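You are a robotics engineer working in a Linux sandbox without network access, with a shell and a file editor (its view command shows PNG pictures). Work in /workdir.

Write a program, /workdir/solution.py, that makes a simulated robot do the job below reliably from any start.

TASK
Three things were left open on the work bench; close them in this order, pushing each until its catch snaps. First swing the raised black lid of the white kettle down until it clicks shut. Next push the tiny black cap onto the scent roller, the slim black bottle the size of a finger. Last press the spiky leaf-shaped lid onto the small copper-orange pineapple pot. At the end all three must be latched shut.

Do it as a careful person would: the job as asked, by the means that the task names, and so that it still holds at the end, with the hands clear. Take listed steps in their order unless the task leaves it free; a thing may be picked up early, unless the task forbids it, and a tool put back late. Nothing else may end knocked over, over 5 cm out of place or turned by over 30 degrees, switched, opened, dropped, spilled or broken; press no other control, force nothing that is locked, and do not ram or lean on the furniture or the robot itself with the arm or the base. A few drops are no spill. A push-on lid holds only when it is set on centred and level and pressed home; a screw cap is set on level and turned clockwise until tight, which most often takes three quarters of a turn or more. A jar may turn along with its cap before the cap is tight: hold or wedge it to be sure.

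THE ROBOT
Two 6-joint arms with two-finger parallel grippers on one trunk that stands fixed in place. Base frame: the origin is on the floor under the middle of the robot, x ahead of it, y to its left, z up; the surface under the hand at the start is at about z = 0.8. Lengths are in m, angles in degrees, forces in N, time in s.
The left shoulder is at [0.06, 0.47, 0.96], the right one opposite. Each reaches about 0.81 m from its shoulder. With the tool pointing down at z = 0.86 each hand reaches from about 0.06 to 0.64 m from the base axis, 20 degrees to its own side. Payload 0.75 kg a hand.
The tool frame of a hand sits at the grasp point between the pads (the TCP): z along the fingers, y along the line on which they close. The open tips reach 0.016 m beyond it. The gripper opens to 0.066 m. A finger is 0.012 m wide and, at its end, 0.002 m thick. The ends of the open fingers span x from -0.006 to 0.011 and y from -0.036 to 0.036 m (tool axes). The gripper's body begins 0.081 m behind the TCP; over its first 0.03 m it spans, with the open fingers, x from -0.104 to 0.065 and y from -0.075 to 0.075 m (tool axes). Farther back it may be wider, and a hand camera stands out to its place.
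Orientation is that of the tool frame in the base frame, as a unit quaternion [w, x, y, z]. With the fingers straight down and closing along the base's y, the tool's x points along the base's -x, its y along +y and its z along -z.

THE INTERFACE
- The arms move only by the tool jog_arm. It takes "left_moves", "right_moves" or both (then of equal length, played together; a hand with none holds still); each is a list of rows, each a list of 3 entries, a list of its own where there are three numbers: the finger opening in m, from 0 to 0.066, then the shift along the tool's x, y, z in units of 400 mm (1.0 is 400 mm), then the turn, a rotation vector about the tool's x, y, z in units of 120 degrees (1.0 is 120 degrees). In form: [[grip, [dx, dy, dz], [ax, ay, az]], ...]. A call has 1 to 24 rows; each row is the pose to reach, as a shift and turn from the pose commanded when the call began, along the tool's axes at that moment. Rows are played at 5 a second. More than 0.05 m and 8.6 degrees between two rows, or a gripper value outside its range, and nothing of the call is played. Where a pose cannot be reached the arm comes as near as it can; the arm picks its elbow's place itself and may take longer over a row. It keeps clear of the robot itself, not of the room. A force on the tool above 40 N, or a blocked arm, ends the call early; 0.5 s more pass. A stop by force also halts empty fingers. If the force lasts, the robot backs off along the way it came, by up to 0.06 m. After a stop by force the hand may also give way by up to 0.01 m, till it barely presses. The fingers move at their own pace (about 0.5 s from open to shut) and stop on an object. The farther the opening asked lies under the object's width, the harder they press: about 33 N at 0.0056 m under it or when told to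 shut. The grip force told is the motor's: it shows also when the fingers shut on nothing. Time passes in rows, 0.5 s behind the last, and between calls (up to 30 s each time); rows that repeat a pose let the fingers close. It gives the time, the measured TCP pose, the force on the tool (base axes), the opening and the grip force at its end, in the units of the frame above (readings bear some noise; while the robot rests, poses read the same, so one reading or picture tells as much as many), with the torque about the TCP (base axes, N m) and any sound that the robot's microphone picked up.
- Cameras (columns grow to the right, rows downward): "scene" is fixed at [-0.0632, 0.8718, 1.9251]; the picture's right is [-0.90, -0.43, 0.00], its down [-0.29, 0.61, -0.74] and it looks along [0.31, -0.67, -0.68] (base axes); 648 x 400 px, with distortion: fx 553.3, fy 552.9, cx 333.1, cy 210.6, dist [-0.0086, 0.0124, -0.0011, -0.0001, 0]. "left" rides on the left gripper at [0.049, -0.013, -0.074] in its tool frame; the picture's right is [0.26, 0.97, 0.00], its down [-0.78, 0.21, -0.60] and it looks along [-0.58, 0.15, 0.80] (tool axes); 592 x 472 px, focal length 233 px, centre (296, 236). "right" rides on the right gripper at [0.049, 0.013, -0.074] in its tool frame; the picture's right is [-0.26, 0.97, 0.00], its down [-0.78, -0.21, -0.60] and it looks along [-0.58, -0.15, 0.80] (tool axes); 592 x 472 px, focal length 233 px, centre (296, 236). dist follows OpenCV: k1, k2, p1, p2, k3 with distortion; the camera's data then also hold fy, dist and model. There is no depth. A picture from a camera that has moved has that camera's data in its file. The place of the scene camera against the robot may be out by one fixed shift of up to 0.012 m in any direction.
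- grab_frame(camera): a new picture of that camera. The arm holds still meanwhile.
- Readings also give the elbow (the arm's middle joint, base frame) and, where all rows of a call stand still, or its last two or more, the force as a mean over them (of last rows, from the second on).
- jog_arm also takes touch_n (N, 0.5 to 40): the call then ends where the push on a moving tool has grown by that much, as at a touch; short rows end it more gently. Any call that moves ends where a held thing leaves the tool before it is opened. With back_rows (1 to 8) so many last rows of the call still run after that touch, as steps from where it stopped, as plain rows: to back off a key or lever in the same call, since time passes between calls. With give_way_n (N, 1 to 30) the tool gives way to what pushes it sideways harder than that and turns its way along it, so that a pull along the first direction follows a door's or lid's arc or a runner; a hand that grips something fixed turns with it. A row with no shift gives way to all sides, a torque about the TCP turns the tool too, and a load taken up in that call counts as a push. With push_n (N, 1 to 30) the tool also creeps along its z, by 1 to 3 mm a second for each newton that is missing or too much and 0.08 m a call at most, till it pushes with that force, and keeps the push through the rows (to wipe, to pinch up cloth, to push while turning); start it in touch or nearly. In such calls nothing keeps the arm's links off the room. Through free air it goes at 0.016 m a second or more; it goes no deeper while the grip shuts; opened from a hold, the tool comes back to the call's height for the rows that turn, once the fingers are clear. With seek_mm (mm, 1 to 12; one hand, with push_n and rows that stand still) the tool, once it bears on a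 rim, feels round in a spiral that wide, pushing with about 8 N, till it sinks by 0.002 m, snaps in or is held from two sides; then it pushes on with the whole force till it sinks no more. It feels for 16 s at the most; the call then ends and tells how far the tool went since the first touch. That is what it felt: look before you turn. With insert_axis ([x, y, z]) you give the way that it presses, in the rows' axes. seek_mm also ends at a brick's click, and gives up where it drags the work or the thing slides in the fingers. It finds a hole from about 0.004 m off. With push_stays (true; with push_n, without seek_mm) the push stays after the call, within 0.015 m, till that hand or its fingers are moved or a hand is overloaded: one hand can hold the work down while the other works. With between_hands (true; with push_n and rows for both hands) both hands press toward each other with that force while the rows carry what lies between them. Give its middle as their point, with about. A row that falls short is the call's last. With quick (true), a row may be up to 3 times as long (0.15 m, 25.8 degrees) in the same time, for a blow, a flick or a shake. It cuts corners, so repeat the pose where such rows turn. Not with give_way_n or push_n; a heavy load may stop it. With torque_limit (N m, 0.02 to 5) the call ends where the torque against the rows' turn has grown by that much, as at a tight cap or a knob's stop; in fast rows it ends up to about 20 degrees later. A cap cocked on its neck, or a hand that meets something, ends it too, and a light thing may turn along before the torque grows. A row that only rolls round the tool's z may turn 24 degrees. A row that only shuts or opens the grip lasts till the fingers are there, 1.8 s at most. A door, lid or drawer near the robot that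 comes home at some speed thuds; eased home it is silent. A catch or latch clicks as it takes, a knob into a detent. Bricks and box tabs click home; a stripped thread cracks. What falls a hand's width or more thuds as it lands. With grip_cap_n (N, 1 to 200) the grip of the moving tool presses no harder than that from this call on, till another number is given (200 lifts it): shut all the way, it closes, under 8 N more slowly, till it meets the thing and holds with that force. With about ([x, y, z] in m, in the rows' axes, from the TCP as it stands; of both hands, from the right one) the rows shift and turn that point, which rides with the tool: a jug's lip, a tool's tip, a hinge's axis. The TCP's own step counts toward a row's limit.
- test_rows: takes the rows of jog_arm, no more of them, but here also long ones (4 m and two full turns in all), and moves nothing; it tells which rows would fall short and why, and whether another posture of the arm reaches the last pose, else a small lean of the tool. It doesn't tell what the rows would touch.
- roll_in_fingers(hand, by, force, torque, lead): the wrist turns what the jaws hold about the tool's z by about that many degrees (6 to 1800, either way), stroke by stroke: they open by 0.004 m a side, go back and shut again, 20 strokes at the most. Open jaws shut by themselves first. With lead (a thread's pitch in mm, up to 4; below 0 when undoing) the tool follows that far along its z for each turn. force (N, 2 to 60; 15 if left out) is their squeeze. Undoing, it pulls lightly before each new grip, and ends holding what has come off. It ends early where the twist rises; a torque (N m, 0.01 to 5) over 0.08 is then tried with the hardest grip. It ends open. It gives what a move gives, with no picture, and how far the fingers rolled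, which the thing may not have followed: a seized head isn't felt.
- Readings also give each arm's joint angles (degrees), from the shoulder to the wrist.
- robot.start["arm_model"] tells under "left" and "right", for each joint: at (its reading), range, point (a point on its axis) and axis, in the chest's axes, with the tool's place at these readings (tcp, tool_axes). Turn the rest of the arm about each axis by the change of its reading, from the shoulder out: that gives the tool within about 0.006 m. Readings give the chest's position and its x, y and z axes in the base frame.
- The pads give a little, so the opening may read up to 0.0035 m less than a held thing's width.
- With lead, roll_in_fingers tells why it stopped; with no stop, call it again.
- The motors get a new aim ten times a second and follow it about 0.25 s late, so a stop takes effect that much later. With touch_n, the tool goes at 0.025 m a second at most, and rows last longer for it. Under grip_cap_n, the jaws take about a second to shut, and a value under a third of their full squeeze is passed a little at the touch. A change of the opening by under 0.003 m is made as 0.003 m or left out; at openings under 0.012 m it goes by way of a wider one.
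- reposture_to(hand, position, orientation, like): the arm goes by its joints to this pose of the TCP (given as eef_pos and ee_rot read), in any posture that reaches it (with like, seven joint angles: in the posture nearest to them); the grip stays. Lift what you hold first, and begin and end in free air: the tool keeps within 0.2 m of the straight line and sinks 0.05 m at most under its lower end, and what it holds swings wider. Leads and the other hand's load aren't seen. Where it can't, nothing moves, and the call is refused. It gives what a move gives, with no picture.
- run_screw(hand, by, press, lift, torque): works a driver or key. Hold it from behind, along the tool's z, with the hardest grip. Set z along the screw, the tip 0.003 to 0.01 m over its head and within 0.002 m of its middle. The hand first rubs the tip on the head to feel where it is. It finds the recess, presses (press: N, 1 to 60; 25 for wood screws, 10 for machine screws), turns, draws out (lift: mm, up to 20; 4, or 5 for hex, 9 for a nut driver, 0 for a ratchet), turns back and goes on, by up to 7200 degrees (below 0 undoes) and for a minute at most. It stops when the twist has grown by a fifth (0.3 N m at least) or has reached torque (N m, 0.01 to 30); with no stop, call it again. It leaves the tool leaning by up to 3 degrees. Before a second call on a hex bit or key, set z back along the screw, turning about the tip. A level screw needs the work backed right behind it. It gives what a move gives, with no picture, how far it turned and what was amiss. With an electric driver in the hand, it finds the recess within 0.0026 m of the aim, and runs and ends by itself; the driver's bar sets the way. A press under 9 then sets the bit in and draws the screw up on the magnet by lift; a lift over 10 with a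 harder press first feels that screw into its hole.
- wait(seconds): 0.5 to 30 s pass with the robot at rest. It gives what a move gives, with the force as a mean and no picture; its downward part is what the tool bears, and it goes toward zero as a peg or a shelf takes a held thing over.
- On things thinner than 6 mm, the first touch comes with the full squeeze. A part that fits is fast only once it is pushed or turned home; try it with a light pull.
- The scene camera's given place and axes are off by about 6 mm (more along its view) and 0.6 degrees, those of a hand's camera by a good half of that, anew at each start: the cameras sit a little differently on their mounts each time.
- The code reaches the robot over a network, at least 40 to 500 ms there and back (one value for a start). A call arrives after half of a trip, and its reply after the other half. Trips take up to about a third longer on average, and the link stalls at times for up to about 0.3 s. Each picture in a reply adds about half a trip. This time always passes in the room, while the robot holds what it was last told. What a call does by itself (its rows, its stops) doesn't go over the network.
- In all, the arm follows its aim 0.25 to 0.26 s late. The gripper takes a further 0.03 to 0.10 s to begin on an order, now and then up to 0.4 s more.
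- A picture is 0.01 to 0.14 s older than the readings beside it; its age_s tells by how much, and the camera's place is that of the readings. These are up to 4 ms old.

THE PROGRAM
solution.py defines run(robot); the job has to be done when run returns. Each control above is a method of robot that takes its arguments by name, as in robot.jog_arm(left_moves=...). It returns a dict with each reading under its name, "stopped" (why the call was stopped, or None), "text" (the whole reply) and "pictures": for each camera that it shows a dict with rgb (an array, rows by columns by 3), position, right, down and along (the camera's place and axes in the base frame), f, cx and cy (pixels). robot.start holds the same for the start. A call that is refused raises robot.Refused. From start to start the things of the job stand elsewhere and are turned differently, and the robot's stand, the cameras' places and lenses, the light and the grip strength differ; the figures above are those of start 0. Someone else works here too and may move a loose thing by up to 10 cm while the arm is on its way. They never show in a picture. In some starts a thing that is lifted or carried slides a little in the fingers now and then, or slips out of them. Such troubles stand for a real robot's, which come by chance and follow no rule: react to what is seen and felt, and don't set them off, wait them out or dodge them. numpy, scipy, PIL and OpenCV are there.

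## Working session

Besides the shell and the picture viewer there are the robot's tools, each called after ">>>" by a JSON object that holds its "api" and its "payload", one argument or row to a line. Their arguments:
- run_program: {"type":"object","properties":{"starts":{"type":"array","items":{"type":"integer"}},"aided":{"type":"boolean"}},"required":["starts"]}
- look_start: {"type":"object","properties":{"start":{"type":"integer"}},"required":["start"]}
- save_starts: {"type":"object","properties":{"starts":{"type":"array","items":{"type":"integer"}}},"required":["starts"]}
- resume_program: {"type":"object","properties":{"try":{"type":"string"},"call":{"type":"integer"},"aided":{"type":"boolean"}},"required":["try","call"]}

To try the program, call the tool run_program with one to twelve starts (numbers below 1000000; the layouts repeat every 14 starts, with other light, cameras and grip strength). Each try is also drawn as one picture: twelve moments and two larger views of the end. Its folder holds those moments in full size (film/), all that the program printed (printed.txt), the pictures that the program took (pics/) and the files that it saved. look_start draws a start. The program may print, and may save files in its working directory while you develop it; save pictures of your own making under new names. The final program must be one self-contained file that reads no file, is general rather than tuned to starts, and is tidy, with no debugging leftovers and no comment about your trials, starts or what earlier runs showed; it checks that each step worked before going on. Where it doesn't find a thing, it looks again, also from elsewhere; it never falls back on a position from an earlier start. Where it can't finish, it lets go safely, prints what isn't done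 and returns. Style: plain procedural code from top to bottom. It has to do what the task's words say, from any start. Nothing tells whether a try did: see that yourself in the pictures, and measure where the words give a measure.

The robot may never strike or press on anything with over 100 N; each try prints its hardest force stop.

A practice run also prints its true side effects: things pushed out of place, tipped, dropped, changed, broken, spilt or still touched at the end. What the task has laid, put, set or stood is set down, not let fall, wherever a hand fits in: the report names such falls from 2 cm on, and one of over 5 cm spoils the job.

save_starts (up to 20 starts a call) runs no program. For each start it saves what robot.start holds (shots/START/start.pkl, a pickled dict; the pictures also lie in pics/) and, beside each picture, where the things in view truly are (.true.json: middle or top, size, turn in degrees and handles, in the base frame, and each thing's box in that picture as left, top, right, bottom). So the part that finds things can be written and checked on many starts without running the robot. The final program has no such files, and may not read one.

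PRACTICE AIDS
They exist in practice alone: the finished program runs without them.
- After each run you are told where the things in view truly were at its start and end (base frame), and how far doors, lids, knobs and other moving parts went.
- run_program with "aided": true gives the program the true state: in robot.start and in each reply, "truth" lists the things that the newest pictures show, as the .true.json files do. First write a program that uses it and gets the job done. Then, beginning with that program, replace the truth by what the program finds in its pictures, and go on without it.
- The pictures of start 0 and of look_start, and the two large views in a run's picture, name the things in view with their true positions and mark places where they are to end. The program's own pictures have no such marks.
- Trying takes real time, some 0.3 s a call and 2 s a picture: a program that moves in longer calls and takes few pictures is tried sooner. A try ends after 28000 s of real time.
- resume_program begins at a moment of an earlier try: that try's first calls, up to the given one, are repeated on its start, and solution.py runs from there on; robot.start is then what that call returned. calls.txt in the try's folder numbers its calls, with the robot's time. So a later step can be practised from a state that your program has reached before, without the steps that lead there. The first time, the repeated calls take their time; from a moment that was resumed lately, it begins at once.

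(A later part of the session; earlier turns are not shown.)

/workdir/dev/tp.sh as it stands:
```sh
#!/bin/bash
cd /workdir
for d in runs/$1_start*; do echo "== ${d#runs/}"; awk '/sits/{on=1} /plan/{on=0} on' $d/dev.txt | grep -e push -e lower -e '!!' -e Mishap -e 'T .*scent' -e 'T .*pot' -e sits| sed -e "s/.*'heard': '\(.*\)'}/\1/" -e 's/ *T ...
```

>>> {"api": "run_program", "payload": {
  "starts": [104,106,105,111,14,19],
  "aided": true
}}

```text
start 104: the program ran to its end; ended at 138 s after 124 calls; force stops 0; side effects: none; picture: runs/019_start104/film.png
truly, at the start (base frame, m): kettle lid middle [0.397, 0.129, 1.056], turned to 81.9 degrees (shut 0.0, open 82.0); scent roller middle [0.404, -0.094, 0.824], turned -80.0 degrees; pineapple pot middle [0.54, -0.266, 0.833], turned -36.0 degrees; roller cap middle [0.4, -0.17, 0.81], turned 0.0 degrees; pineapple lid middle [0.47, -0.39, 0.823], turned 0.0 degrees; kettle switch middle [0.395, 0.227, 0.822], turned to -0.0 degrees (shut 0.0, open 14.0)
truly, at the end (base frame, m): kettle lid middle [0.397, 0.129, 1.056], turned to 81.9 degrees (shut 0.0, open 82.0); pineapple pot middle [0.54, -0.266, 0.833], turned -36.0 degrees; pineapple lid middle [0.54, -0.266, 0.883], turned 11.0 degrees; sponge middle [0.625, -0.525, 0.816]; mat spray middle [0.74, -0.515, 0.912], turned 8.0 degrees; yoga block middle [0.85, -0.05, 0.838], turned 0.0 degrees; kettle middle [0.419, 0.13, 0.898], turned -180.0 degrees; kettle switch middle [0.395, 0.227, 0.822], turned to -0.0 degrees (shut 0.0, open 14.0)
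truly, parts that move: kettle lid turns from 0 (shut) to 82 (open) degrees: 81.9 at the start, 81.9 to 81.9 on the way, 81.9 at the end; kettle switch turns from 0 (shut) to 14 (open) degrees: -0 at the start, -0 to -0 on the way, -0 at the end; add key slides from 0 (shut) to 2 (open) mm: -0 at the start, -0 to -0 on the way, -0 at the end; start key slides from 0 (shut) to 2 (open) mm: -0 at the start, -0 to -0 on the way, -0 at the end; clear key slides from 0 (shut) to 2 (open) mm: -0 at the start, -0 to -0 on the way, -0 at the end; mat spray trigger turns from 0 (shut) to 20 (open) degrees: -0 at the start, -0 to -0 on the way, -0 at the end
True True

start 106: the program ran to its end; ended at 275 s after 233 calls; force stops 0; side effects: oil roller tipped; oil roller/cap tipped; oil roller was pushed out of place; picture: runs/019_start106/film.png
truly, at the start (base frame, m): kettle lid middle [0.397, 0.079, 1.056], turned to 81.9 degrees (shut 0.0, open 82.0); scent roller middle [0.482, -0.183, 0.824], turned -174.0 degrees; pineapple pot middle [0.506, -0.337, 0.833], turned 94.0 degrees; roller cap middle [0.4, -0.22, 0.81], turned 0.0 degrees; pineapple lid middle [0.47, -0.44, 0.823], turned 0.0 degrees
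truly, at the end (base frame, m): 
truly, parts that move: kettle lid turns from 0 (shut) to 82 (open) degrees: 81.9 at the start, 81.9 to 81.9 on the way, 81.9 at the end; add key slides from 0 (shut) to 2 (open) mm: -0 at the start, -0 to -0 on the way, -0 at the end; middle bench drawer slides from 0 (shut) to 360 (open) mm: 0 at the start, 0 to 0 on the way, 0 at the end; start key slides from 0 (shut) to 2 (open) mm: -0 at the start, -0 to -0 on the way, -0 at the end; kettle switch turns from 0 (shut) to 14 (open) degrees: -0 at the start, -0 to -0 on the way, -0 at the end; mat spray trigger turns from 0 (shut) to 20 (open) degrees: -0 at the start, -0 to -0 on the way, -0 at the end; clear key slides from 0 (shut) to 2 (open) mm: -0 at the start, -0 to -0 on the way, -0 at the end
False True

start 105: the program ran to its end; ended at 151 s after 132 calls; force stops 0; side effects: none; picture: runs/019_start105/film.png
truly, at the start (base frame, m): kettle lid middle [0.397, 0.079, 1.056], turned to 81.9 degrees (shut 0.0, open 82.0); scent roller middle [0.447, -0.278, 0.824], turned -179.0 degrees; pineapple pot middle [0.513, -0.29, 0.833], turned -40.0 degrees; roller cap middle [0.4, -0.22, 0.81], turned 0.0 degrees; pineapple lid middle [0.47, -0.44, 0.823], turned 0.0 degrees
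truly, at the end (base frame, m): kettle lid middle [0.397, 0.079, 1.056], turned to 81.9 degrees (shut 0.0, open 82.0); pineapple pot middle [0.574, -0.304, 0.833], turned -33.0 degrees; pineapple lid middle [0.574, -0.304, 0.883], turned 13.0 degrees; sponge middle [0.625, -0.575, 0.816]; mat spray middle [0.74, -0.565, 0.912], turned 8.0 degrees; yoga block middle [0.85, -0.1, 0.838], turned 0.0 degrees; kettle middle [0.419, 0.08, 0.898], turned -180.0 degrees; foam roller middle [0.88, -0.61, 0.965], turned 0.0 degrees
truly, parts that move: kettle lid turns from 0 (shut) to 82 (open) degrees: 81.9 at the start, 81.9 to 81.9 on the way, 81.9 at the end; kettle switch turns from 0 (shut) to 14 (open) degrees: -0 at the start, -0 to -0 on the way, -0 at the end; add key slides from 0 (shut) to 2 (open) mm: -0 at the start, -0 to -0 on the way, -0 at the end; start key slides from 0 (shut) to 2 (open) mm: -0 at the start, -0 to -0 on the way, -0 at the end; clear key slides from 0 (shut) to 2 (open) mm: -0 at the start, -0 to -0 on the way, -0 at the end; mat spray trigger turns from 0 (shut) to 20 (open) degrees: -0 at the start, -0 to -0 on the way, -0 at the end
True True

start 111: the program ran to its end; ended at 145 s after 125 calls; force stops 1, the hardest at 40 N; side effects: none; picture: runs/019_start111/film.png
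truly, at the start (base frame, m): kettle lid middle [0.397, 0.129, 1.056], turned to 81.9 degrees (shut 0.0, open 82.0); scent roller middle [0.372, -0.107, 0.824], turned 99.0 degrees; pineapple pot middle [0.604, -0.221, 0.833], turned 109.0 degrees; roller cap middle [0.4, -0.17, 0.81], turned 0.0 degrees; kettle switch middle [0.395, 0.227, 0.822], turned to -0.0 degrees (shut 0.0, open 14.0); pineapple lid middle [0.47, -0.39, 0.823], turned 0.0 degrees
truly, at the end (base frame, m): kettle lid middle [0.397, 0.129, 1.056], turned to 81.9 degrees (shut 0.0, open 82.0); scent roller middle [0.372, -0.107, 0.824], turned 99.0 degrees; pineapple pot middle [0.604, -0.22, 0.833], turned 109.0 degrees; pineapple lid middle [0.604, -0.22, 0.883], turned 13.0 degrees; roller cap middle [0.372, -0.107, 0.853], turned 1.0 degrees; mat spray trigger middle [0.71, -0.519, 0.98], turned to -0.0 degrees (shut 0.0, open 20.0); sponge middle [0.625, -0.525, 0.816]; mat spray middle [0.74, -0.515, 0.912], turned 8.0 degrees; hold timer middle [0.525, -0.545, 0.829], turned -90.0 degrees; yoga block middle [0.85, -0.05, 0.838], turned 0.0 degrees; kettle middle [0.419, 0.13, 0.898], turned -180.0 degrees; kettle switch middle [0.395, 0.227, 0.822], turned to -0.0 degrees (shut 0.0, open 14.0); foam roller middle [0.88, -0.56, 0.965], turned 0.0 degrees
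truly, parts that move: kettle lid turns from 0 (shut) to 82 (open) degrees: 81.9 at the start, 81.9 to 81.9 on the way, 81.9 at the end; kettle switch turns from 0 (shut) to 14 (open) degrees: -0 at the start, -0 to -0 on the way, -0 at the end; add key slides from 0 (shut) to 2 (open) mm: -0 at the start, -0 to -0 on the way, -0 at the end; start key slides from 0 (shut) to 2 (open) mm: -0 at the start, -0 to -0 on the way, -0 at the end; mat spray trigger turns from 0 (shut) to 20 (open) degrees: -0 at the start, -0 to -0 on the way, -0 at the end; clear key slides from 0 (shut) to 2 (open) mm: -0 at the start, -0 to -0 on the way, -0 at the end
True True

start 14: the program ran to its end; ended at 154 s after 125 calls; force stops 0; side effects: none; picture: runs/019_start14/film.png
truly, at the start (base frame, m): kettle lid middle [0.397, 0.129, 1.056], turned to 81.9 degrees (shut 0.0, open 82.0); scent roller middle [0.463, -0.134, 0.824], turned -42.0 degrees; pineapple pot middle [0.556, -0.197, 0.833], turned 177.0 degrees; roller cap middle [0.4, -0.17, 0.81], turned 0.0 degrees; pineapple lid middle [0.47, -0.39, 0.823], turned 0.0 degrees; kettle switch middle [0.395, 0.227, 0.822], turned to -0.0 degrees (shut 0.0, open 14.0)
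truly, at the end (base frame, m): kettle lid middle [0.397, 0.129, 1.056], turned to 81.9 degrees (shut 0.0, open 82.0); scent roller middle [0.463, -0.134, 0.824], turned -42.0 degrees; pineapple pot middle [0.555, -0.197, 0.833], turned 177.0 degrees; pineapple lid middle [0.555, -0.197, 0.883], turned 17.0 degrees; roller cap middle [0.463, -0.134, 0.853], turned -6.0 degrees; middle bench drawer middle [0.45, -0.15, 0.668], slid to 0.0 (shut 0.0, open 0.36); add key middle [0.531, -0.505, 0.859], slid to -0.0 (shut 0.0, open 0.002); yoga block middle [0.85, -0.05, 0.838], turned 0.0 degrees; mat spray trigger middle [0.71, -0.519, 0.98], turned to -0.0 degrees (shut 0.0, open 20.0); start key middle [0.531, -0.545, 0.859], slid to -0.0 (shut 0.0, open 0.002); kettle middle [0.419, 0.13, 0.898], turned -180.0 degrees; sponge middle [0.625, -0.525, 0.816]; hold timer middle [0.525, -0.545, 0.829], turned -90.0 degrees; mat spray middle [0.74, -0.515, 0.912], turned 8.0 degrees; clear key middle [0.531, -0.585, 0.859], slid to -0.0 (shut 0.0, open 0.002); kettle switch middle [0.395, 0.227, 0.822], turned to -0.0 degrees (shut 0.0, open 14.0)
truly, parts that move: kettle lid turns from 0 (shut) to 82 (open) degrees: 81.9 at the start, 81.9 to 81.9 on the way, 81.9 at the end; kettle switch turns from 0 (shut) to 14 (open) degrees: -0 at the start, -0 to -0 on the way, -0 at the end; add key slides from 0 (shut) to 2 (open) mm: -0 at the start, -0 to -0 on the way, -0 at the end; start key slides from 0 (shut) to 2 (open) mm: -0 at the start, -0 to -0 on the way, -0 at the end; middle bench drawer slides from 0 (shut) to 360 (open) mm: 0 at the start, 0 to 0 on the way, 0 at the end; mat spray trigger turns from 0 (shut) to 20 (open) degrees: -0 at the start, -0 to -0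 on the way, -0 at the end; clear key slides from 0 (shut) to 2 (open) mm: -0 at the start, -0 to -0 on the way, -0 at the end
True True

start 19: the program ran to its end; ended at 174 s after 128 calls; force stops 0; side effects: none; picture: runs/019_start19/film.png
truly, at the start (base frame, m): kettle lid middle [0.397, 0.129, 1.056], turned to 81.9 degrees (shut 0.0, open 82.0); scent roller middle [0.346, -0.065, 0.824], turned -116.0 degrees; pineapple pot middle [0.544, -0.363, 0.833], turned 29.0 degrees; roller cap middle [0.4, -0.17, 0.81], turned 0.0 degrees; kettle switch middle [0.395, 0.227, 0.822], turned to -0.0 degrees (shut 0.0, open 14.0); pineapple lid middle [0.47, -0.39, 0.823], turned 0.0 degrees
truly, at the end (base frame, m): kettle lid middle [0.397, 0.129, 1.056], turned to 81.9 degrees (shut 0.0, open 82.0); scent roller middle [0.346, -0.065, 0.824], turned -116.0 degrees; pineapple pot middle [0.544, -0.363, 0.833], turned 29.0 degrees; pineapple lid middle [0.544, -0.363, 0.883], turned 1.0 degrees; add key middle [0.531, -0.505, 0.859], slid to -0.0 (shut 0.0, open 0.002); start key middle [0.531, -0.545, 0.859], slid to -0.0 (shut 0.0, open 0.002); hold timer middle [0.525, -0.545, 0.829], turned -90.0 degrees; mat spray trigger middle [0.71, -0.519, 0.98], turned to -0.0 degrees (shut 0.0, open 20.0); sponge middle [0.625, -0.525, 0.816]; clear key middle [0.531, -0.585, 0.859], slid to -0.0 (shut 0.0, open 0.002); mat spray middle [0.74, -0.515, 0.912], turned 8.0 degrees; strap ring middle [0.497, -0.645, 0.802], turned 0.0 degrees; roller cap middle [0.346, -0.065, 0.853], turned 12.0 degrees; middle bench drawer middle [0.45, -0.15, 0.668], slid to 0.0 (shut 0.0, open 0.36); stretch strap middle [0.681, -0.699, 0.819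], its own corners [[0.518, -0.665, 0.802], [0.711, -0.72, 0.801], [0.711, -0.72, 0.841], [0.518, -0.625, 0.802]], 21% lying open; foam roller middle [0.88, -0.56, 0.965], turned 0.0 degrees
truly, parts that move: kettle lid turns from 0 (shut) to 82 (open) degrees: 81.9 at the start, 81.9 to 81.9 on the way, 81.9 at the end; kettle switch turns from 0 (shut) to 14 (open) degrees: -0 at the start, -0 to -0 on the way, -0 at the end; add key slides from 0 (shut) to 2 (open) mm: -0 at the start, -0 to -0 on the way, -0 at the end; middle bench drawer slides from 0 (shut) to 360 (open) mm: 0 at the start, 0 to 0 on the way, 0 at the end; start key slides from 0 (shut) to 2 (open) mm: -0 at the start, -0 to -0 on the way, -0 at the end; mat spray trigger turns from 0 (shut) to 20 (open) degrees: -0 at the start, -0 to -0 on the way, -0 at the end; clear key slides from 0 (shut) to 2 (open) mm: -0 at the start, -0 to -0 on the way, -0 at the end
True True
```

```bash
cd /workdir; dev/tp.sh 019
```

```text
== 019_start104
 s[0.76] 
 L[-0.4 -0.3 -0.6] 3 [-0.2 -0. -0.3] 5.7 6 [-0.3 -0. -0.4] 10.6 9 [-0.3 -0.2 -0.6] 16.4 snap 12 [-0.3 -0.2 -1.6] 19.2 s[0.76] 
 s[0.87 0.02] 
 L[ 0.4 0.6 -0.7] 3 [ 0. 0.3 -1.5] 3.8 snap 6 [-0.6 0.2 -2.6] 8.5 s[0.85 0. ] 
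== 019_start105
 s[0.72] 
t1 t0 L[ 0.3 -0. 0.5] 3 [-0.3 0.7 -1. ] 7.4 6 [-0.3 1. -1.3] 12.4 9 [-1.4 1.7 -1.6] 12.1 t1 snap 12 [-1.5 1.2 -1.9] 20.4 t0 s[0.75] 
 s[0.9 0.01] 
 L[-0.5 0. -0.7] 3 [-0. 0.2 0.1] -0.2 snap 6 [ 0. -0.4 -1.4] 6.0 s[0.91 0. ] 
== 019_start106
 s[0.76] 
 L[0.5 1.1 0.1] 3 [-1.9 -0.2 -1.9] 6.6 6 [-2.3 0.7 -2.8] 11.7 9 [-3.4 1.9 -3.4] 15.3 12 [-4.2 2.5 -4. ] 20.0 15 [-4.6 2.7 -4.3] 24.8 t0 18 [-6.1 5.8 -5. ] 25.8 t90 Mishap: the catch did not take s[0.01] 
Mishap: the roller is not seen on the bench s[0.02] 
Mishap: the roller is not seen on the bench s[0.01] 
Mishap: the roller is not seen on the bench s[0.88 0. ] 
 L[-0.5 0.4 -0.2] 3 [-0.8 -0.3 -1.8] 4.9 snap 6 [-0.9 -0.2 -3.1] 9.2 s[0.88 0. ] 
== 019_start111
 s[0.73] 
 L[-0.5 -0. 0.1] 3 [-0.1 0.6 -0.3] 4.3 6 [-0.3 1.1 -0.6] 13.0 9 [-1.1 1.8 -1. ] 17.0 12 [-1.8 1.6 -1.2] 17.9 t3 snap', 'stopped in row 6 (right hand)': 'the force on the tool passed its limit at 40 N (the readings are from after the stop); the commanded pose is now the measured one Mishap: the arm was stopped t4 t0 s[0.74] 
 s[0.9 0.13] 
 L[0.7 0.5 0.2] snap 3 [-0.8 -0.3 -1.5] 3.8 s[0.91 0.13] 
== 019_start14
 s[0.74] 
 L[-0.1 0. 0.3] 3 [-0.4 -0.9 -1.9] 6.4 6 [-1.6 -0.7 -2.1] 9.1 9 [-1.6 -0. -2.6] 16.5 12 [-1.9 -0.2 -2.8] 19.7 t3 snap 15 [-3. -0. -3.5] 22.5 t2 t0 s[0.75] 
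 s[0.92 0.01] 
 L[-0.6 -0.5 -0.3] 3 [-0.3 -0.3 -2.3] 5.2 snap 6 [-1.2 -0.1 -3.5] 8.0 s[0.91 0.01] 
== 019_start19
 s[0.73] 
 L[ 0.5 0.2 -0.5] 3 [-0.9 0. -0.8] 3.6 6 [-1.1 -0. -0.8] 8.3 9 [-1. 0.9 -1. ] 16.4 12 [-1.8 1.2 -1.5] 16.6 15 [-2. 1.1 -1.5] 26.5 t1 snap 18 [-2.7 -0.4 -1.7] 28.8 t0 s[0.73] 
 s[0.92 0.01] 
 L[ 0.8 -0.3 -0.1] 3 [-0.5 0.3 -0.6] 4.7 t0 snap 6 [-0.5 -0.1 -1.4] 9.0 t0 s[0.92 0. ] 
```

```bash
cd /workdir; ls; ls src dev; wc -l src/*; cat build.sh; cat src/00_head.py src/10_arm.py
```

```text
__pycache__
build.sh
dev
pics
runs
shots
solution.py
src
start0
truth.py
v
dev:
a1.py
a10.py
a11.py
a12.py
a13.py
a2.py
a3.py
a4.py
a5.py
a6.py
a7.py
a8.py
a9.py
cache.py
cmdlog.py
e1.py
e10.py
e11.py
e2.py
e3.py
e4.py
e5.py
e6.py
e7.py
e8.py
e9.py
ed.py
h1.py
h2.py
h3.py
held.py
kin.py
lib0.py
load.py
rp.py
sheet.py
sum.sh
tp.sh
vis.py
wrap.py

src:
00_head.py
10_arm.py
20_grain.py
30_fit.py
40_find.py
50_plan.py
60_look.py
70_kettle.py
80_tops.py
90_main.py
   72 src/00_head.py
  211 src/10_arm.py
  213 src/20_grain.py
  114 src/30_fit.py
  139 src/40_find.py
   80 src/50_plan.py
   95 src/60_look.py
   66 src/70_kettle.py
  176 src/80_tops.py
   49 src/90_main.py
 1215 total
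#!/bin/bash
cd /workdir
if [ "$1" = final ]; then cat src/*.py | grep -v '# DEV$' > solution.py; else cat src/*.py $1 dev/wrap.py > solution.py; fi
python -m py_compile solution.py && wc -l solution.py
"""Close the kettle, cap the scent roller and press the lid onto the pineapple pot.

The arm readings are some degrees off, so each arm first calibrates itself on the grain of the bench.
The things are then located by fitting their shapes to the hand cameras' pictures.
Lengths are in m, joint angles in degrees, rotation vectors in radians.
"""
import cv2
import numpy as np
from scipy.optimize import minimize, nnls
from scipy.spatial.transform import Rotation

BENCH = 0.8
UP = np.array([0.0, 0.0, 1.0])
OPEN = 0.066
LEANS = (10, 14, 18, 22, 26, 30, 35, 40)
JOINTS = [0, 1, 3, 4, 5, 6]
SAG = np.array([0.0, 1.9, 0.7, 0.0, 0.0, 0.0])
STIFFNESS = np.array([40.0, 140.0, 180.0, 50.0, 40.0, 10.0])

# Five joint zeros, three bends under gravity, and the shift and turn of the camera on its mount.
ERROR_SPREAD = np.r_[np.radians([1, 1, 4, 4, 4, 0.5, 0.5, 1]), [0.003] * 3, np.radians([0.3] * 3)]

# The hand in tool axes: a finger's sections (z, x from, x to, thickness) and the body's boxes (x from, x to,
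# half width, z from, z to), the spot of the pads that grips, and the edge of the fingertips that presses.
FINGER = [(0.017, -0.006, 0.011, 0.004), (-0.014, -0.011, 0.019, 0.011), (-0.044, -0.016, 0.027, 0.018),
          (-0.053, -0.018, 0.034, 0.04), (-0.066, -0.018, 0.034, 0.04)]
HAND = [(-0.024, 0.024, 0.075, -0.112, -0.08), (-0.036, 0.036, 0.04, -0.2, -0.08),
        (-0.11, -0.04, 0.024, -0.155, -0.1), (0.04, 0.065, 0.025, -0.095, -0.068)]
PADS = np.array([0.001, 0.0, 0.009])
TIPS = np.array([0.009, 0.0, 0.016])

# Radius against height above the foot.
PROFILE = dict(cap=[(0.0065, 0.0), (0.0065, 0.0207)],
               roller=[(0.00665, 0.0), (0.00665, 0.0416)],
               lid=[(0.0085, 0.0), (0.0135, 0.007), (0.0215, 0.0458)],
               pot=[(0.0178, 0.004), (0.0222, 0.012), (0.0236, 0.022), (0.0236, 0.032), (0.0218, 0.044),
                    (0.0186, 0.054), (0.0144, 0.061), (0.012, 0.0658)],
               kettle=[(0.078, 0.0145), (0.074, 0.055), (0.0695, 0.1), (0.063, 0.145), (0.0565, 0.193)])
COLOUR = dict(cap='black', roller='black', lid='copper', pot='copper')
HEIGHT = dict(cap=0.0207, roller=0.048, lid=0.0458, pot=0.066)
GRIP_HEIGHT = dict(cap=0.0155, lid=0.036)
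GRIP_WIDTH = dict(cap=0.013, lid=0.04)
SEAT_DEPTH = 0.006

# How far a part may shift and turn (along the heading, across it, upright): as the fingers shut on it,
# while they hold it fast, and when it slides in them.
GRIPPING = [0.0005, 0.002, 0.00002, 0.02, 0.003, 0.3]
RESTING = [0.0003, 0.0001, 0.002, 0.003, 0.015, 0.02]
SLIDING = [0.002, 0.001, 0.004, 0.05, 0.15, 0.1]

# The kettle from its foot, with x toward the spout: hinge, handle, and upright posts (x, y, radius, height)
# that enclose it.
HINGE = np.array([-0.062, 0.0, 0.199])
HANDLE = np.array([(-0.06, 0, 0.178), (-0.1, 0, 0.178), (-0.12, 0, 0.165), (-0.127, 0, 0.14),
                   (-0.124, 0, 0.08), (-0.115, 0, 0.055), (-0.095, 0, 0.044), (-0.08, 0, 0.044)])
KETTLE_POSTS = [(0, 0, 0.08, 0.05), (0, 0, 0.074, 0.1), (0, 0, 0.069, 0.15), (0, 0, 0.063, 0.205),
                (0.013, 0, 0.013, 0.226), (-0.095, 0, 0.018, 0.19), (-0.122, 0, 0.016, 0.18),
                (0.06, 0, 0.018, 0.2), (-0.055, 0.097, 0.022, 0.03)]

# Where each hand looks over its part of the bench: tool position, lean, and heading against the arm's own.
STATIONS = dict(
    left=[((0.34, 0.45, 1.15), 0, 0), ((0.37, 0.49, 1.14), 0, 0), ((0.33, 0.42, 1.19), 0, -10),
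          ((0.43, 0.40, 1.15), 8, -30), ((0.44, 0.31, 1.14), 12, -60), ((0.34, 0.26, 1.14), 25, -10),
          ((0.30, 0.16, 1.14), 20, 25), ((0.37, 0.21, 1.17), 15, -5)],
    right=[((0.34, -0.24, 1.12), 0, 0), ((0.36, -0.19, 1.08), 0, 0), ((0.33, -0.12, 1.07), 5, 10),
           ((0.42, -0.08, 1.07), 22, 5), ((0.46, -0.22, 1.02), 20, 25), ((0.43, -0.35, 1.0), 0, 0),
           ((0.44, -0.31, 0.99), 22, -20)])
MORE_STATIONS = dict(
    left=[((0.40, 0.42, 1.16), 20, 30), ((0.36, 0.36, 1.17), 10, 0), ((0.42, 0.28, 1.16), 20, -20),
          ((0.32, 0.12, 1.15), 25, 10), ((0.36, 0.14, 1.15), 25, 45)],
    right=[((0.40, -0.46, 1.07), 5, 0), ((0.50, -0.34, 1.06), 25, 10), ((0.52, -0.18, 1.06), 28, 0),
           ((0.46, -0.04, 1.07), 28, -10), ((0.34, -0.02, 1.07), 12, 0), ((0.38, -0.16, 1.07), 5, -20)])

# ---------------------------------------------------------------- arm geometry

def turn(vector):
    return cv2.Rodrigues(np.asarray(vector, float))[0]


def turn_of(R):
    return Rotation.from_matrix(R).as_rotvec()


def squared_up(M):
    U, _, Vt = np.linalg.svd(M)
    return U @ Vt


def make_arm(robot, hand):
    """Everything known to one arm: its model, calibration, last command and reading, and the things it saw."""
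    model = robot.start['arm_model'][hand]
    chest = np.array(robot.start['chest position'])
    axes = np.array(model['axis'])[JOINTS]
    arm = dict(robot=robot, hand=hand, at=np.array(model['at'])[JOINTS], limits=np.array(model['range'])[JOINTS],
               points=np.array(model['point'])[JOINTS] + chest, axes=axes / np.linalg.norm(axes, axis=1)[:, None],
               tcp=np.array(model['tcp']) + chest, tool=squared_up(np.array(model['tool_axes']).T),
               errors=np.zeros(14), views=[], links=[], things={}, held=None, touched=set(),
               grip=OPEN, clicked=False, command=None)
    take_reply(arm, robot.start)
    arm['mount'] = (robot.start['pictures'][hand]['position'] - arm['p_read']) @ arm['tool']
    return arm


def forward(arm, q):
    """Tool position, tool axes and Jacobian at the joint angles q."""
    R, shift, axes, points = np.eye(3), np.zeros(3), [], []
    for axis, point, angle in zip(arm['axes'], arm['points'], np.radians(q - arm['at'])):
        axes.append(R @ axis)
        points.append(R @ point + shift)
        step = turn(axis * angle)
        shift = shift + R @ (point - step @ point)
        R = R @ step
    p = R @ arm['tcp'] + shift
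    return p, R @ arm['tool'], np.vstack([np.cross(axes, p - np.array(points)).T, np.transpose(axes)])


def inverse(arm, p, R, q=None):
    """Joint angles for a tool pose with the elbow up, or None where the arm cannot take it."""
    if q is None:
        q = np.array([np.degrees(bearing(arm, p)) * arm['axes'][0][2], 20, 85, 0, 50, 0])
    for _ in range(40):
        p0, R0, J = forward(arm, q)
        miss = np.r_[p - p0, turn_of(R @ R0.T)]
        if np.abs(miss).max() < 1e-6:
            inside = np.all((q > arm['limits'][:, 0]) & (q < arm['limits'][:, 1]))
            return q if inside else None
        step = np.linalg.solve(J.T @ J + 1e-6 * np.eye(6), J.T @ miss)
        q = q + np.degrees(step) * min(1, 0.4 / np.abs(step).max())
    return None


def bearing(arm, p):
    return np.arctan2(p[1] - arm['points'][0][1], p[0] - arm['points'][0][0])


def tool_axes(heading, lean):
    """Fingers down and leaning `lean` degrees out along `heading`, with the closing line level."""
    return turn(UP * heading) @ turn([0, -np.radians(lean), 0]) @ np.diag([-1.0, 1.0, -1.0])


def offset_basis(J):
    """How the five zero errors and the three bends under gravity add to the joint readings."""
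    basis = np.zeros((6, 8))
    basis[1:, :5] = np.eye(5)
    basis[[1, 2, 4], [5, 6, 7]] = -J[2, [1, 2, 4]] / 0.4
    return basis


def true_tool(arm, q, p_read):
    """Calibrated tool pose for a reading, and its derivative by the joint errors."""
    p0, R0, J0 = forward(arm, q)
    basis = offset_basis(J0)
    p, R, J = forward(arm, q + np.degrees(basis @ arm['errors'][:8]))
    return p + p_read - p0, R, R0, J @ basis


def tool_pose(arm):
    return true_tool(arm, arm['q'], arm['p_read'])[:2]


# ---------------------------------------------------------------- moving

def take_reply(arm, reply):
    hand = arm['hand']
    arm['q'] = np.array(reply[hand + '_joint angles'])[JOINTS]
    arm['p_read'] = np.array(reply[hand + '_eef_pos'])
    arm['force'] = np.array(reply[hand + '_ft_force'])
    arm['width'] = reply[hand + '_gripper_width']
    arm['clicked'] |= any(sound in str(reply.get('heard')) for sound in ('snap', 'click'))
    arm['cut_short'] = bool(reply['stopped']) or 'out of reach' in reply['text']


def command_for(arm, p, R, push=0.0):
    """The pose to command so that the soft arm truly stands at p, R while pushing down with `push` N."""
    q = inverse(arm, p, R)
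    if q is None:
        raise RuntimeError('a pose is out of reach')
    J = forward(arm, q)[2]
    q = q - np.degrees(offset_basis(J) @ arm['errors'][:8]) + SAG * J[2] - np.degrees(push * J[2] / STIFFNESS)
    return forward(arm, q)[:2]


def reposture(arm, p, R):
    """Go through free air to a true pose; this also makes the commanded pose known."""
    command = command_for(arm, p, R)
    x, y, z, w = Rotation.from_matrix(command[1]).as_quat().tolist()
    take_reply(arm, arm['robot'].reposture_to(hand=arm['hand'], position=command[0].tolist(), orientation=[w, x, y, z]))
    arm['command'], arm['aim'] = command, (np.array(p, float), R)


def play(arm, commands):
    """Play commanded poses as rows."""
    poses = []
    for (p0, R0), (p, R) in zip([arm['command']] + commands, commands):
        swing = turn_of(R @ R0.T)
        n = int(np.ceil(max(np.linalg.norm(p - p0) / 0.045, np.degrees(np.linalg.norm(swing)) / 8, 1)))
        poses += [(p0 + (p - p0) * k / n, turn(swing * k / n) @ R0) for k in range(1, n + 1)]
    for first in range(0, len(poses), 24):
        part = poses[first:first + 24]
        p0, R0 = arm['command']
        rows = [[float(arm['grip']), (R0.T @ (p - p0) / 0.4).tolist(), (np.degrees(turn_of(R0.T @ R)) / 120).tolist()]
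                for p, R in part]
        take_reply(arm, arm['robot'].jog_arm(**{arm['hand'] + '_moves': rows}))
        arm['command'] = part[-1]
        if arm['cut_short']:
            arm['command'], arm['aim'] = (arm['p_read'], forward(arm, arm['q'])[1]), tool_pose(arm)
            raise RuntimeError('the arm was stopped')


def glide(arm, p, R=None, pace=0.025, rest=0):
    """Move the tool in a straight line to a true pose."""
    p0, R0 = arm['aim']
    R = R0 if R is None else R
    swing = turn_of(R @ R0.T)
    n = int(np.ceil(max(np.linalg.norm(p - p0) / pace, np.degrees(np.linalg.norm(swing)) / 6, 1)))
    commands = [command_for(arm, p0 + (p - p0) * k / n, turn(swing * k / n) @ R0) for k in range(1, n + 1)]
    arm['aim'] = (np.array(p, float), R)
    play(arm, commands + commands[-1:] * rest)


def shift_by(arm, shift, pace=0.006):
    p, R = arm['command']
    n = int(np.linalg.norm(shift) / pace) + 1
    arm['aim'] = (arm['aim'][0] + shift, arm['aim'][1])
    play(arm, [(p + shift * k / n, R) for k in range(1, n + 1)])


def joint_ways(arm, q):
    """The directions in which waist, shoulder and elbow shift the tool while the wrist keeps its axes."""
    p, R, J = forward(arm, q)
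    wrist = -R[:, 2] * np.linalg.norm(arm['tcp'] - arm['points'][4])
    ways = J[:3, :3] + np.cross(J[3:, :3].T, wrist).T
    return ways / np.linalg.norm(ways, axis=0)


def slant(ways):
    """The way back up, for each metre of height, from a descent in which no joint reverses."""
    way = ways @ [0.35, 1, 1]
    return way / way[2]


def line_up(arm, point, goal, R, height):
    """Bring a point that rides on the tool to a height on the slant above a goal."""
    p = goal - R @ point
    q = inverse(arm, p, R)
    if q is None:
        raise RuntimeError('a pose is out of reach')
    way = slant(joint_ways(arm, q))
    travel(arm, p + way * (height + 0.025), R)
    glide(arm, p + way * (height - 0.005), R, pace=0.012)


def lower(arm, point, goal):
    """Bring the point down the slant onto the goal, steering by the readings, so that friction stays taken up."""
    for _ in range(10):
        p, R = tool_pose(arm)
        miss = goal - p - R @ point
        if miss[2] > -0.0006:
            break
        ways = joint_ways(arm, arm['q'])
        left = -0.5 * miss[2] if miss[2] < -0.0025 else 0.0
        shift_by(arm, ways @ nnls(ways, miss + slant(ways) * left)[0])
    print('   lower', _, mm(-miss @ turn(UP * bearing(arm, goal))), arm['force'])  # DEV
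    arm['aim'] = (tool_pose(arm)[0], arm['aim'][1])


def press(arm, most, give):
    """Push down harder and harder, up to `most` N, till a catch is heard or the tool has given way by `give`."""
    p, R = arm['command']
    p0, R0 = command_for(arm, *arm['aim'])
    start = tool_pose(arm)[0]
    for force in range(3, most + 1, 3):
        if arm['clicked'] or np.linalg.norm(tool_pose(arm)[0] - start) > give:
            break
        pushes = [command_for(arm, *arm['aim'], force + more) for more in (-3, -1.5, 0, 0, 0, 0, -3)]
        play(arm, [(p + p1 - p0, R1 @ R0.T @ R) for p1, R1 in pushes])
        print('   push', force, mm((tool_pose(arm)[0] - start) @ turn(UP * bearing(arm, p))), arm['force'][2])  # DEV
    play(arm, [(p, R)])


def set_grip(arm, opening):
    arm['grip'] = opening
    play(arm, [arm['command']] * 4)
```

```bash
cd /workdir; cat src/80_tops.py src/90_main.py; cat dev/e11.py
```

```text
# ---------------------------------------------------------------- the cap and the pineapple's lid

def in_hand(arm, thing):
    p, R = tool_pose(arm)
    return dict(thing, p=R.T @ (thing['p'] - p), R=R.T @ thing['R'])


def held_pose(arm):
    p, R = tool_pose(arm)
    return dict(arm['held'], p=p + R @ arm['held']['p'], R=R @ arm['held']['R'])


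def check_grip(arm):
    name = arm['held']['name']
    if arm['width'] < 0.4 * GRIP_WIDTH[name]:
        arm['things'][name] = dict(name=name, p=np.r_[held_pose(arm)['p'][:2], BENCH], R=np.eye(3))
        arm['held'] = None
        raise RuntimeError(f'the {name} is not in the fingers')


def fit_held(arm, view, spread, tip=0.0, drop=0.0):
    """Fit the held part to a view, starting from its noted pose tipped between the pads and dropped."""
    thing, across = held_pose(arm), tool_pose(arm)[1][:, 1]
    axes = np.kron(np.eye(2), np.column_stack([np.cross(across, UP), across, UP]))
    stiffness = axes @ np.diag(1 / np.square(spread)) @ axes.T
    pivot = GRIP_HEIGHT[thing['name']]
    R = turn(across * tip) @ thing['R']
    guess = dict(thing, p=thing['p'] + (thing['R'] - R)[:, 2] * pivot - UP * drop, R=R)
    return fit_thing([view], guess, stiffness, pivot, (10, 7, 5, 3, 2, 2, 2))


def refit_held(arm, view):
    """Measure anew how the part lies in the fingers."""
    check_grip(arm)
    still = fit_held(arm, view, RESTING)
    slid = max((fit_held(arm, view, SLIDING, tip, drop) for tip in (0, -0.12, 0.12) for drop in (0, 0.004)),
               key=lambda fit: fit['seen'].sum())
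    fit = slid if slid['seen'].sum() > still['seen'].sum() + 0.04 else still
    print('   held', 'SLID' if fit is slid else '', mm(in_hand(arm, fit)['p']), 'change', mm(in_hand(arm, fit)['p'] - arm['held']['p']), dg(turn_of(in_hand(arm, fit)['R'] @ arm['held']['R'].T)), 'tilt', dg(np.arccos(fit['R'][2, 2])), still['seen'].round(2), slid['seen'].round(2), 'w', arm['width'])  # DEV
    arm['held'] = in_hand(arm, fit)


def pick(arm, name, R):
    lift = UP * GRIP_HEIGHT[name]
    arm['grip'] = roomy(name)
    glide(arm, arm['things'][name]['p'] + UP * 0.105 - R @ PADS, R)
    line_up(arm, PADS, arm['things'][name]['p'] + lift, R, 0.03)
    if not confirm(arm, [look(arm, learn=True)], name):
        raise RuntimeError(f'the {name} is not where it was')
    lower(arm, PADS, arm['things'][name]['p'] + lift)
    if not confirm(arm, [look(arm)], name):
        raise RuntimeError(f'the {name} is not between the fingers')
    set_grip(arm, 0.0)
    view = look(arm)
    arm['touched'].add(name)
    thing = arm['things'].pop(name)
    arm['held'] = in_hand(arm, dict(thing, home=thing['p']))
    check_grip(arm)
    arm['held'] = in_hand(arm, fit_held(arm, view, GRIPPING))


def upright_axes(arm, foot, lean, *left_out):
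    """Tool axes that hold the held part upright on a spot."""
    name = arm['held']['name']
    cost, R = stance(arm, foot + UP * GRIP_HEIGHT[name], lean, roomy(name), obstacles(arm, *left_out))
    print('  stance', round(cost, 1))  # DEV
    if cost > 40:
        raise RuntimeError(f'there is no room or reach for the {name} in this grip')
    return turn(np.cross(R @ arm['held']['R'][:, 2], UP)) @ R


def carry_over(arm, base, lean):
    """Bring the held part just above its base and measure both, following the base if it has been moved."""
    for _ in range(3):
        seat = seat_of(arm['things'][base])
        line_up(arm, arm['held']['p'], seat + UP * SEAT_DEPTH, upright_axes(arm, seat, lean, base), 0.02)
        view = look(arm)
        refit_held(arm, view)
        if confirm(arm, [view], base):
            return seat_of(arm['things'][base])
        rise(arm, BENCH + 0.16)
        search(arm, base)
    raise RuntimeError(f'the {base} is not where it was')


def slips_in(arm, seat):
    """Lower the held part gently from the rim; True if it sinks toward its seat."""
    for _ in range(4):
        print('   in', mm((held_pose(arm)['p'] - seat) @ turn(UP * bearing(arm, seat))), arm['force'])  # DEV
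        if held_pose(arm)['p'][2] - seat[2] < 0.0033:
            return True
        shift_by(arm, -UP * 0.0018)
    print('   in', mm((held_pose(arm)['p'] - seat) @ turn(UP * bearing(arm, seat))), arm['force'])  # DEV
    return held_pose(arm)['p'][2] - seat[2] < 0.0033


def set_on(arm, base, lean):
    """Set the held part on its base, trying a little to each side if it rests on the rim."""
    rise(arm, arm['aim'][0][2] + 0.1)
    refit_held(arm, look(arm))
    for offset in ((0, 0), (0, 0), (0, 0), (-1, 0), (1, 0), (0, 1), (0, -1)):
        seat = carry_over(arm, base, lean)
        outward = turn(UP * bearing(arm, seat))
        goal = seat + outward @ [offset[0] * 0.001 - 0.0002, offset[1] * 0.001 - 0.0002, SEAT_DEPTH + 0.0005]
        lower(arm, arm['held']['p'], goal)
        if np.linalg.norm((held_pose(arm)['p'] - goal)[:2]) < 0.0012 and slips_in(arm, seat):
            return
        shift_by(arm, outward @ [0.002, 0, 0.065], pace=0.012)
    raise RuntimeError(f'it does not go onto the {base}')


def set_down(arm):
    """Stand the held part on the bench where it was taken from."""
    if not arm['held']:
        return
    check_grip(arm)
    home = arm['held']['home']
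    lean = np.degrees(np.arccos(-arm['held']['R'][2, 2]))
    rise(arm, BENCH + 0.13)
    R = upright_axes(arm, home, lean)
    travel(arm, home + UP * 0.1 - R @ arm['held']['p'], R)
    line_up(arm, arm['held']['p'], home, R, 0.02)
    lower(arm, arm['held']['p'], home + UP * 0.001)


def let_go(arm):
    if arm['held']:
        set_grip(arm, roomy(arm['held']['name']))
        arm['held'] = None
    shift_by(arm, UP * 0.07, pace=0.012)
    arm['grip'] = OPEN


def sits_on(arm, top, base):
    seat = seat_of(arm['things'][base]) + UP * (0.0 if arm['clicked'] else 0.001)
    views = [hover(arm, seat, height) for height in (0.14, 0.17)]
    stiffness = np.diag(1 / np.square([0.005, 0.005, 0.0003, 0.01, 0.01, 0.3]))
    fit = max((fit_thing(views, dict(name=top, p=seat, R=turn(UP * spin)), stiffness) for spin in (0, 0.26, 0.52)),
              key=lambda fit: fit['seen'][0])
    print('  sits', mm(fit['p'] - seat), fit['seen'].round(2))  # DEV
    if fit['seen'][0] > 0.4:
        arm['things'][top] = fit
    return fit['seen'][0] > 0.4


def press_home(arm, top, base):
    """Press a part that sits loosely on its base from above, with the shut fingertips."""
    crown = UP * (HEIGHT[top] + 0.0005)
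    point = arm['things'][top]['p'] + crown
    R = min((stance(arm, point, lean, 0.0, obstacles(arm, top, base)) for lean in LEANS), key=lambda option: option[0])[1]
    arm['grip'] = 0.0
    line_up(arm, TIPS, point, R, 0.02)
    if not confirm(arm, [look(arm)], top):
        raise RuntimeError(f'the {top} is not where it was')
    lower(arm, TIPS, arm['things'][top]['p'] + crown)
    look(arm)  # DEV
    press(arm, 24, 0.007)
    let_go(arm)


def put_on(arm, top, base):
    if not (top in arm['touched'] and sits_on(arm, top, base)):
        locate(arm, base)
        lean, R = plan_grip(arm, locate(arm, top), arm['things'][base])
        pick(arm, top, R)
        set_on(arm, base, lean)
        press(arm, GRIPPED, 0.0045)
        let_go(arm)
        if not sits_on(arm, top, base):
            raise RuntimeError(f'the {top} is not on the {base}')
    if not arm['clicked']:
        press_home(arm, top, base)
        if not (arm['clicked'] and sits_on(arm, top, base)):
            raise RuntimeError('the catch did not take')


# ---------------------------------------------------------------- the job

def come_clear(arm):
    """After a mishap: set down what is held, rise into free air and make the commanded pose known again."""
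    for move in (set_down, let_go, lambda arm: reposture(arm, *arm['aim'])):
        try:
            move(arm)
        except (RuntimeError, arm['robot'].Refused) as trouble:
            print('While coming clear:', trouble)


def persist(step, arm, *details):
    """Try a step up to four times; True if it worked."""
    arm['clicked'] = False
    for _ in range(4):
        try:
            step(arm, *details)
            return True
        except (RuntimeError, arm['robot'].Refused) as trouble:
            print('Mishap:', trouble)
            look(arm)  # DEV
        if arm['command'] is not None:
            come_clear(arm)
    return False


def look_over(arm, kettle):
    views = survey(arm, STATIONS['right'])
    arm['things']['kettle'] = fit_kettle(views[:5], kettle) or kettle
    note_things(arm, views, COLOUR)


def park(arm):
    go_to_station(arm, *STATIONS[arm['hand']][0])


def run(robot):
    left, right = make_arm(robot, 'left'), make_arm(robot, 'right')
    kettle_shut = persist(close_kettle, left)
    persist(park, left)
    roller_shut = (kettle_shut and persist(look_over, right, left['things']['kettle'])
                   and persist(put_on, right, 'cap', 'roller'))
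    pot_shut = roller_shut and persist(put_on, right, 'lid', 'pot')
    persist(park, right)
    shut = {'the kettle': kettle_shut, 'the scent roller': roller_shut, 'the pineapple pot': pot_shut}
    still_open = [name for name in shut if not shut[name]]
    print('Not latched shut: ' + ', '.join(still_open) if still_open else 'All three are latched shut.')
GRIPPED = 0
def run(robot):
    arm = make_arm(robot, 'right')
    note_things(arm, survey(arm, STATIONS['right'][:2] + STATIONS['right'][4:]), COLOUR)
    print(persist(put_on, arm, 'cap', 'roller'), persist(put_on, arm, 'lid', 'pot'))
```

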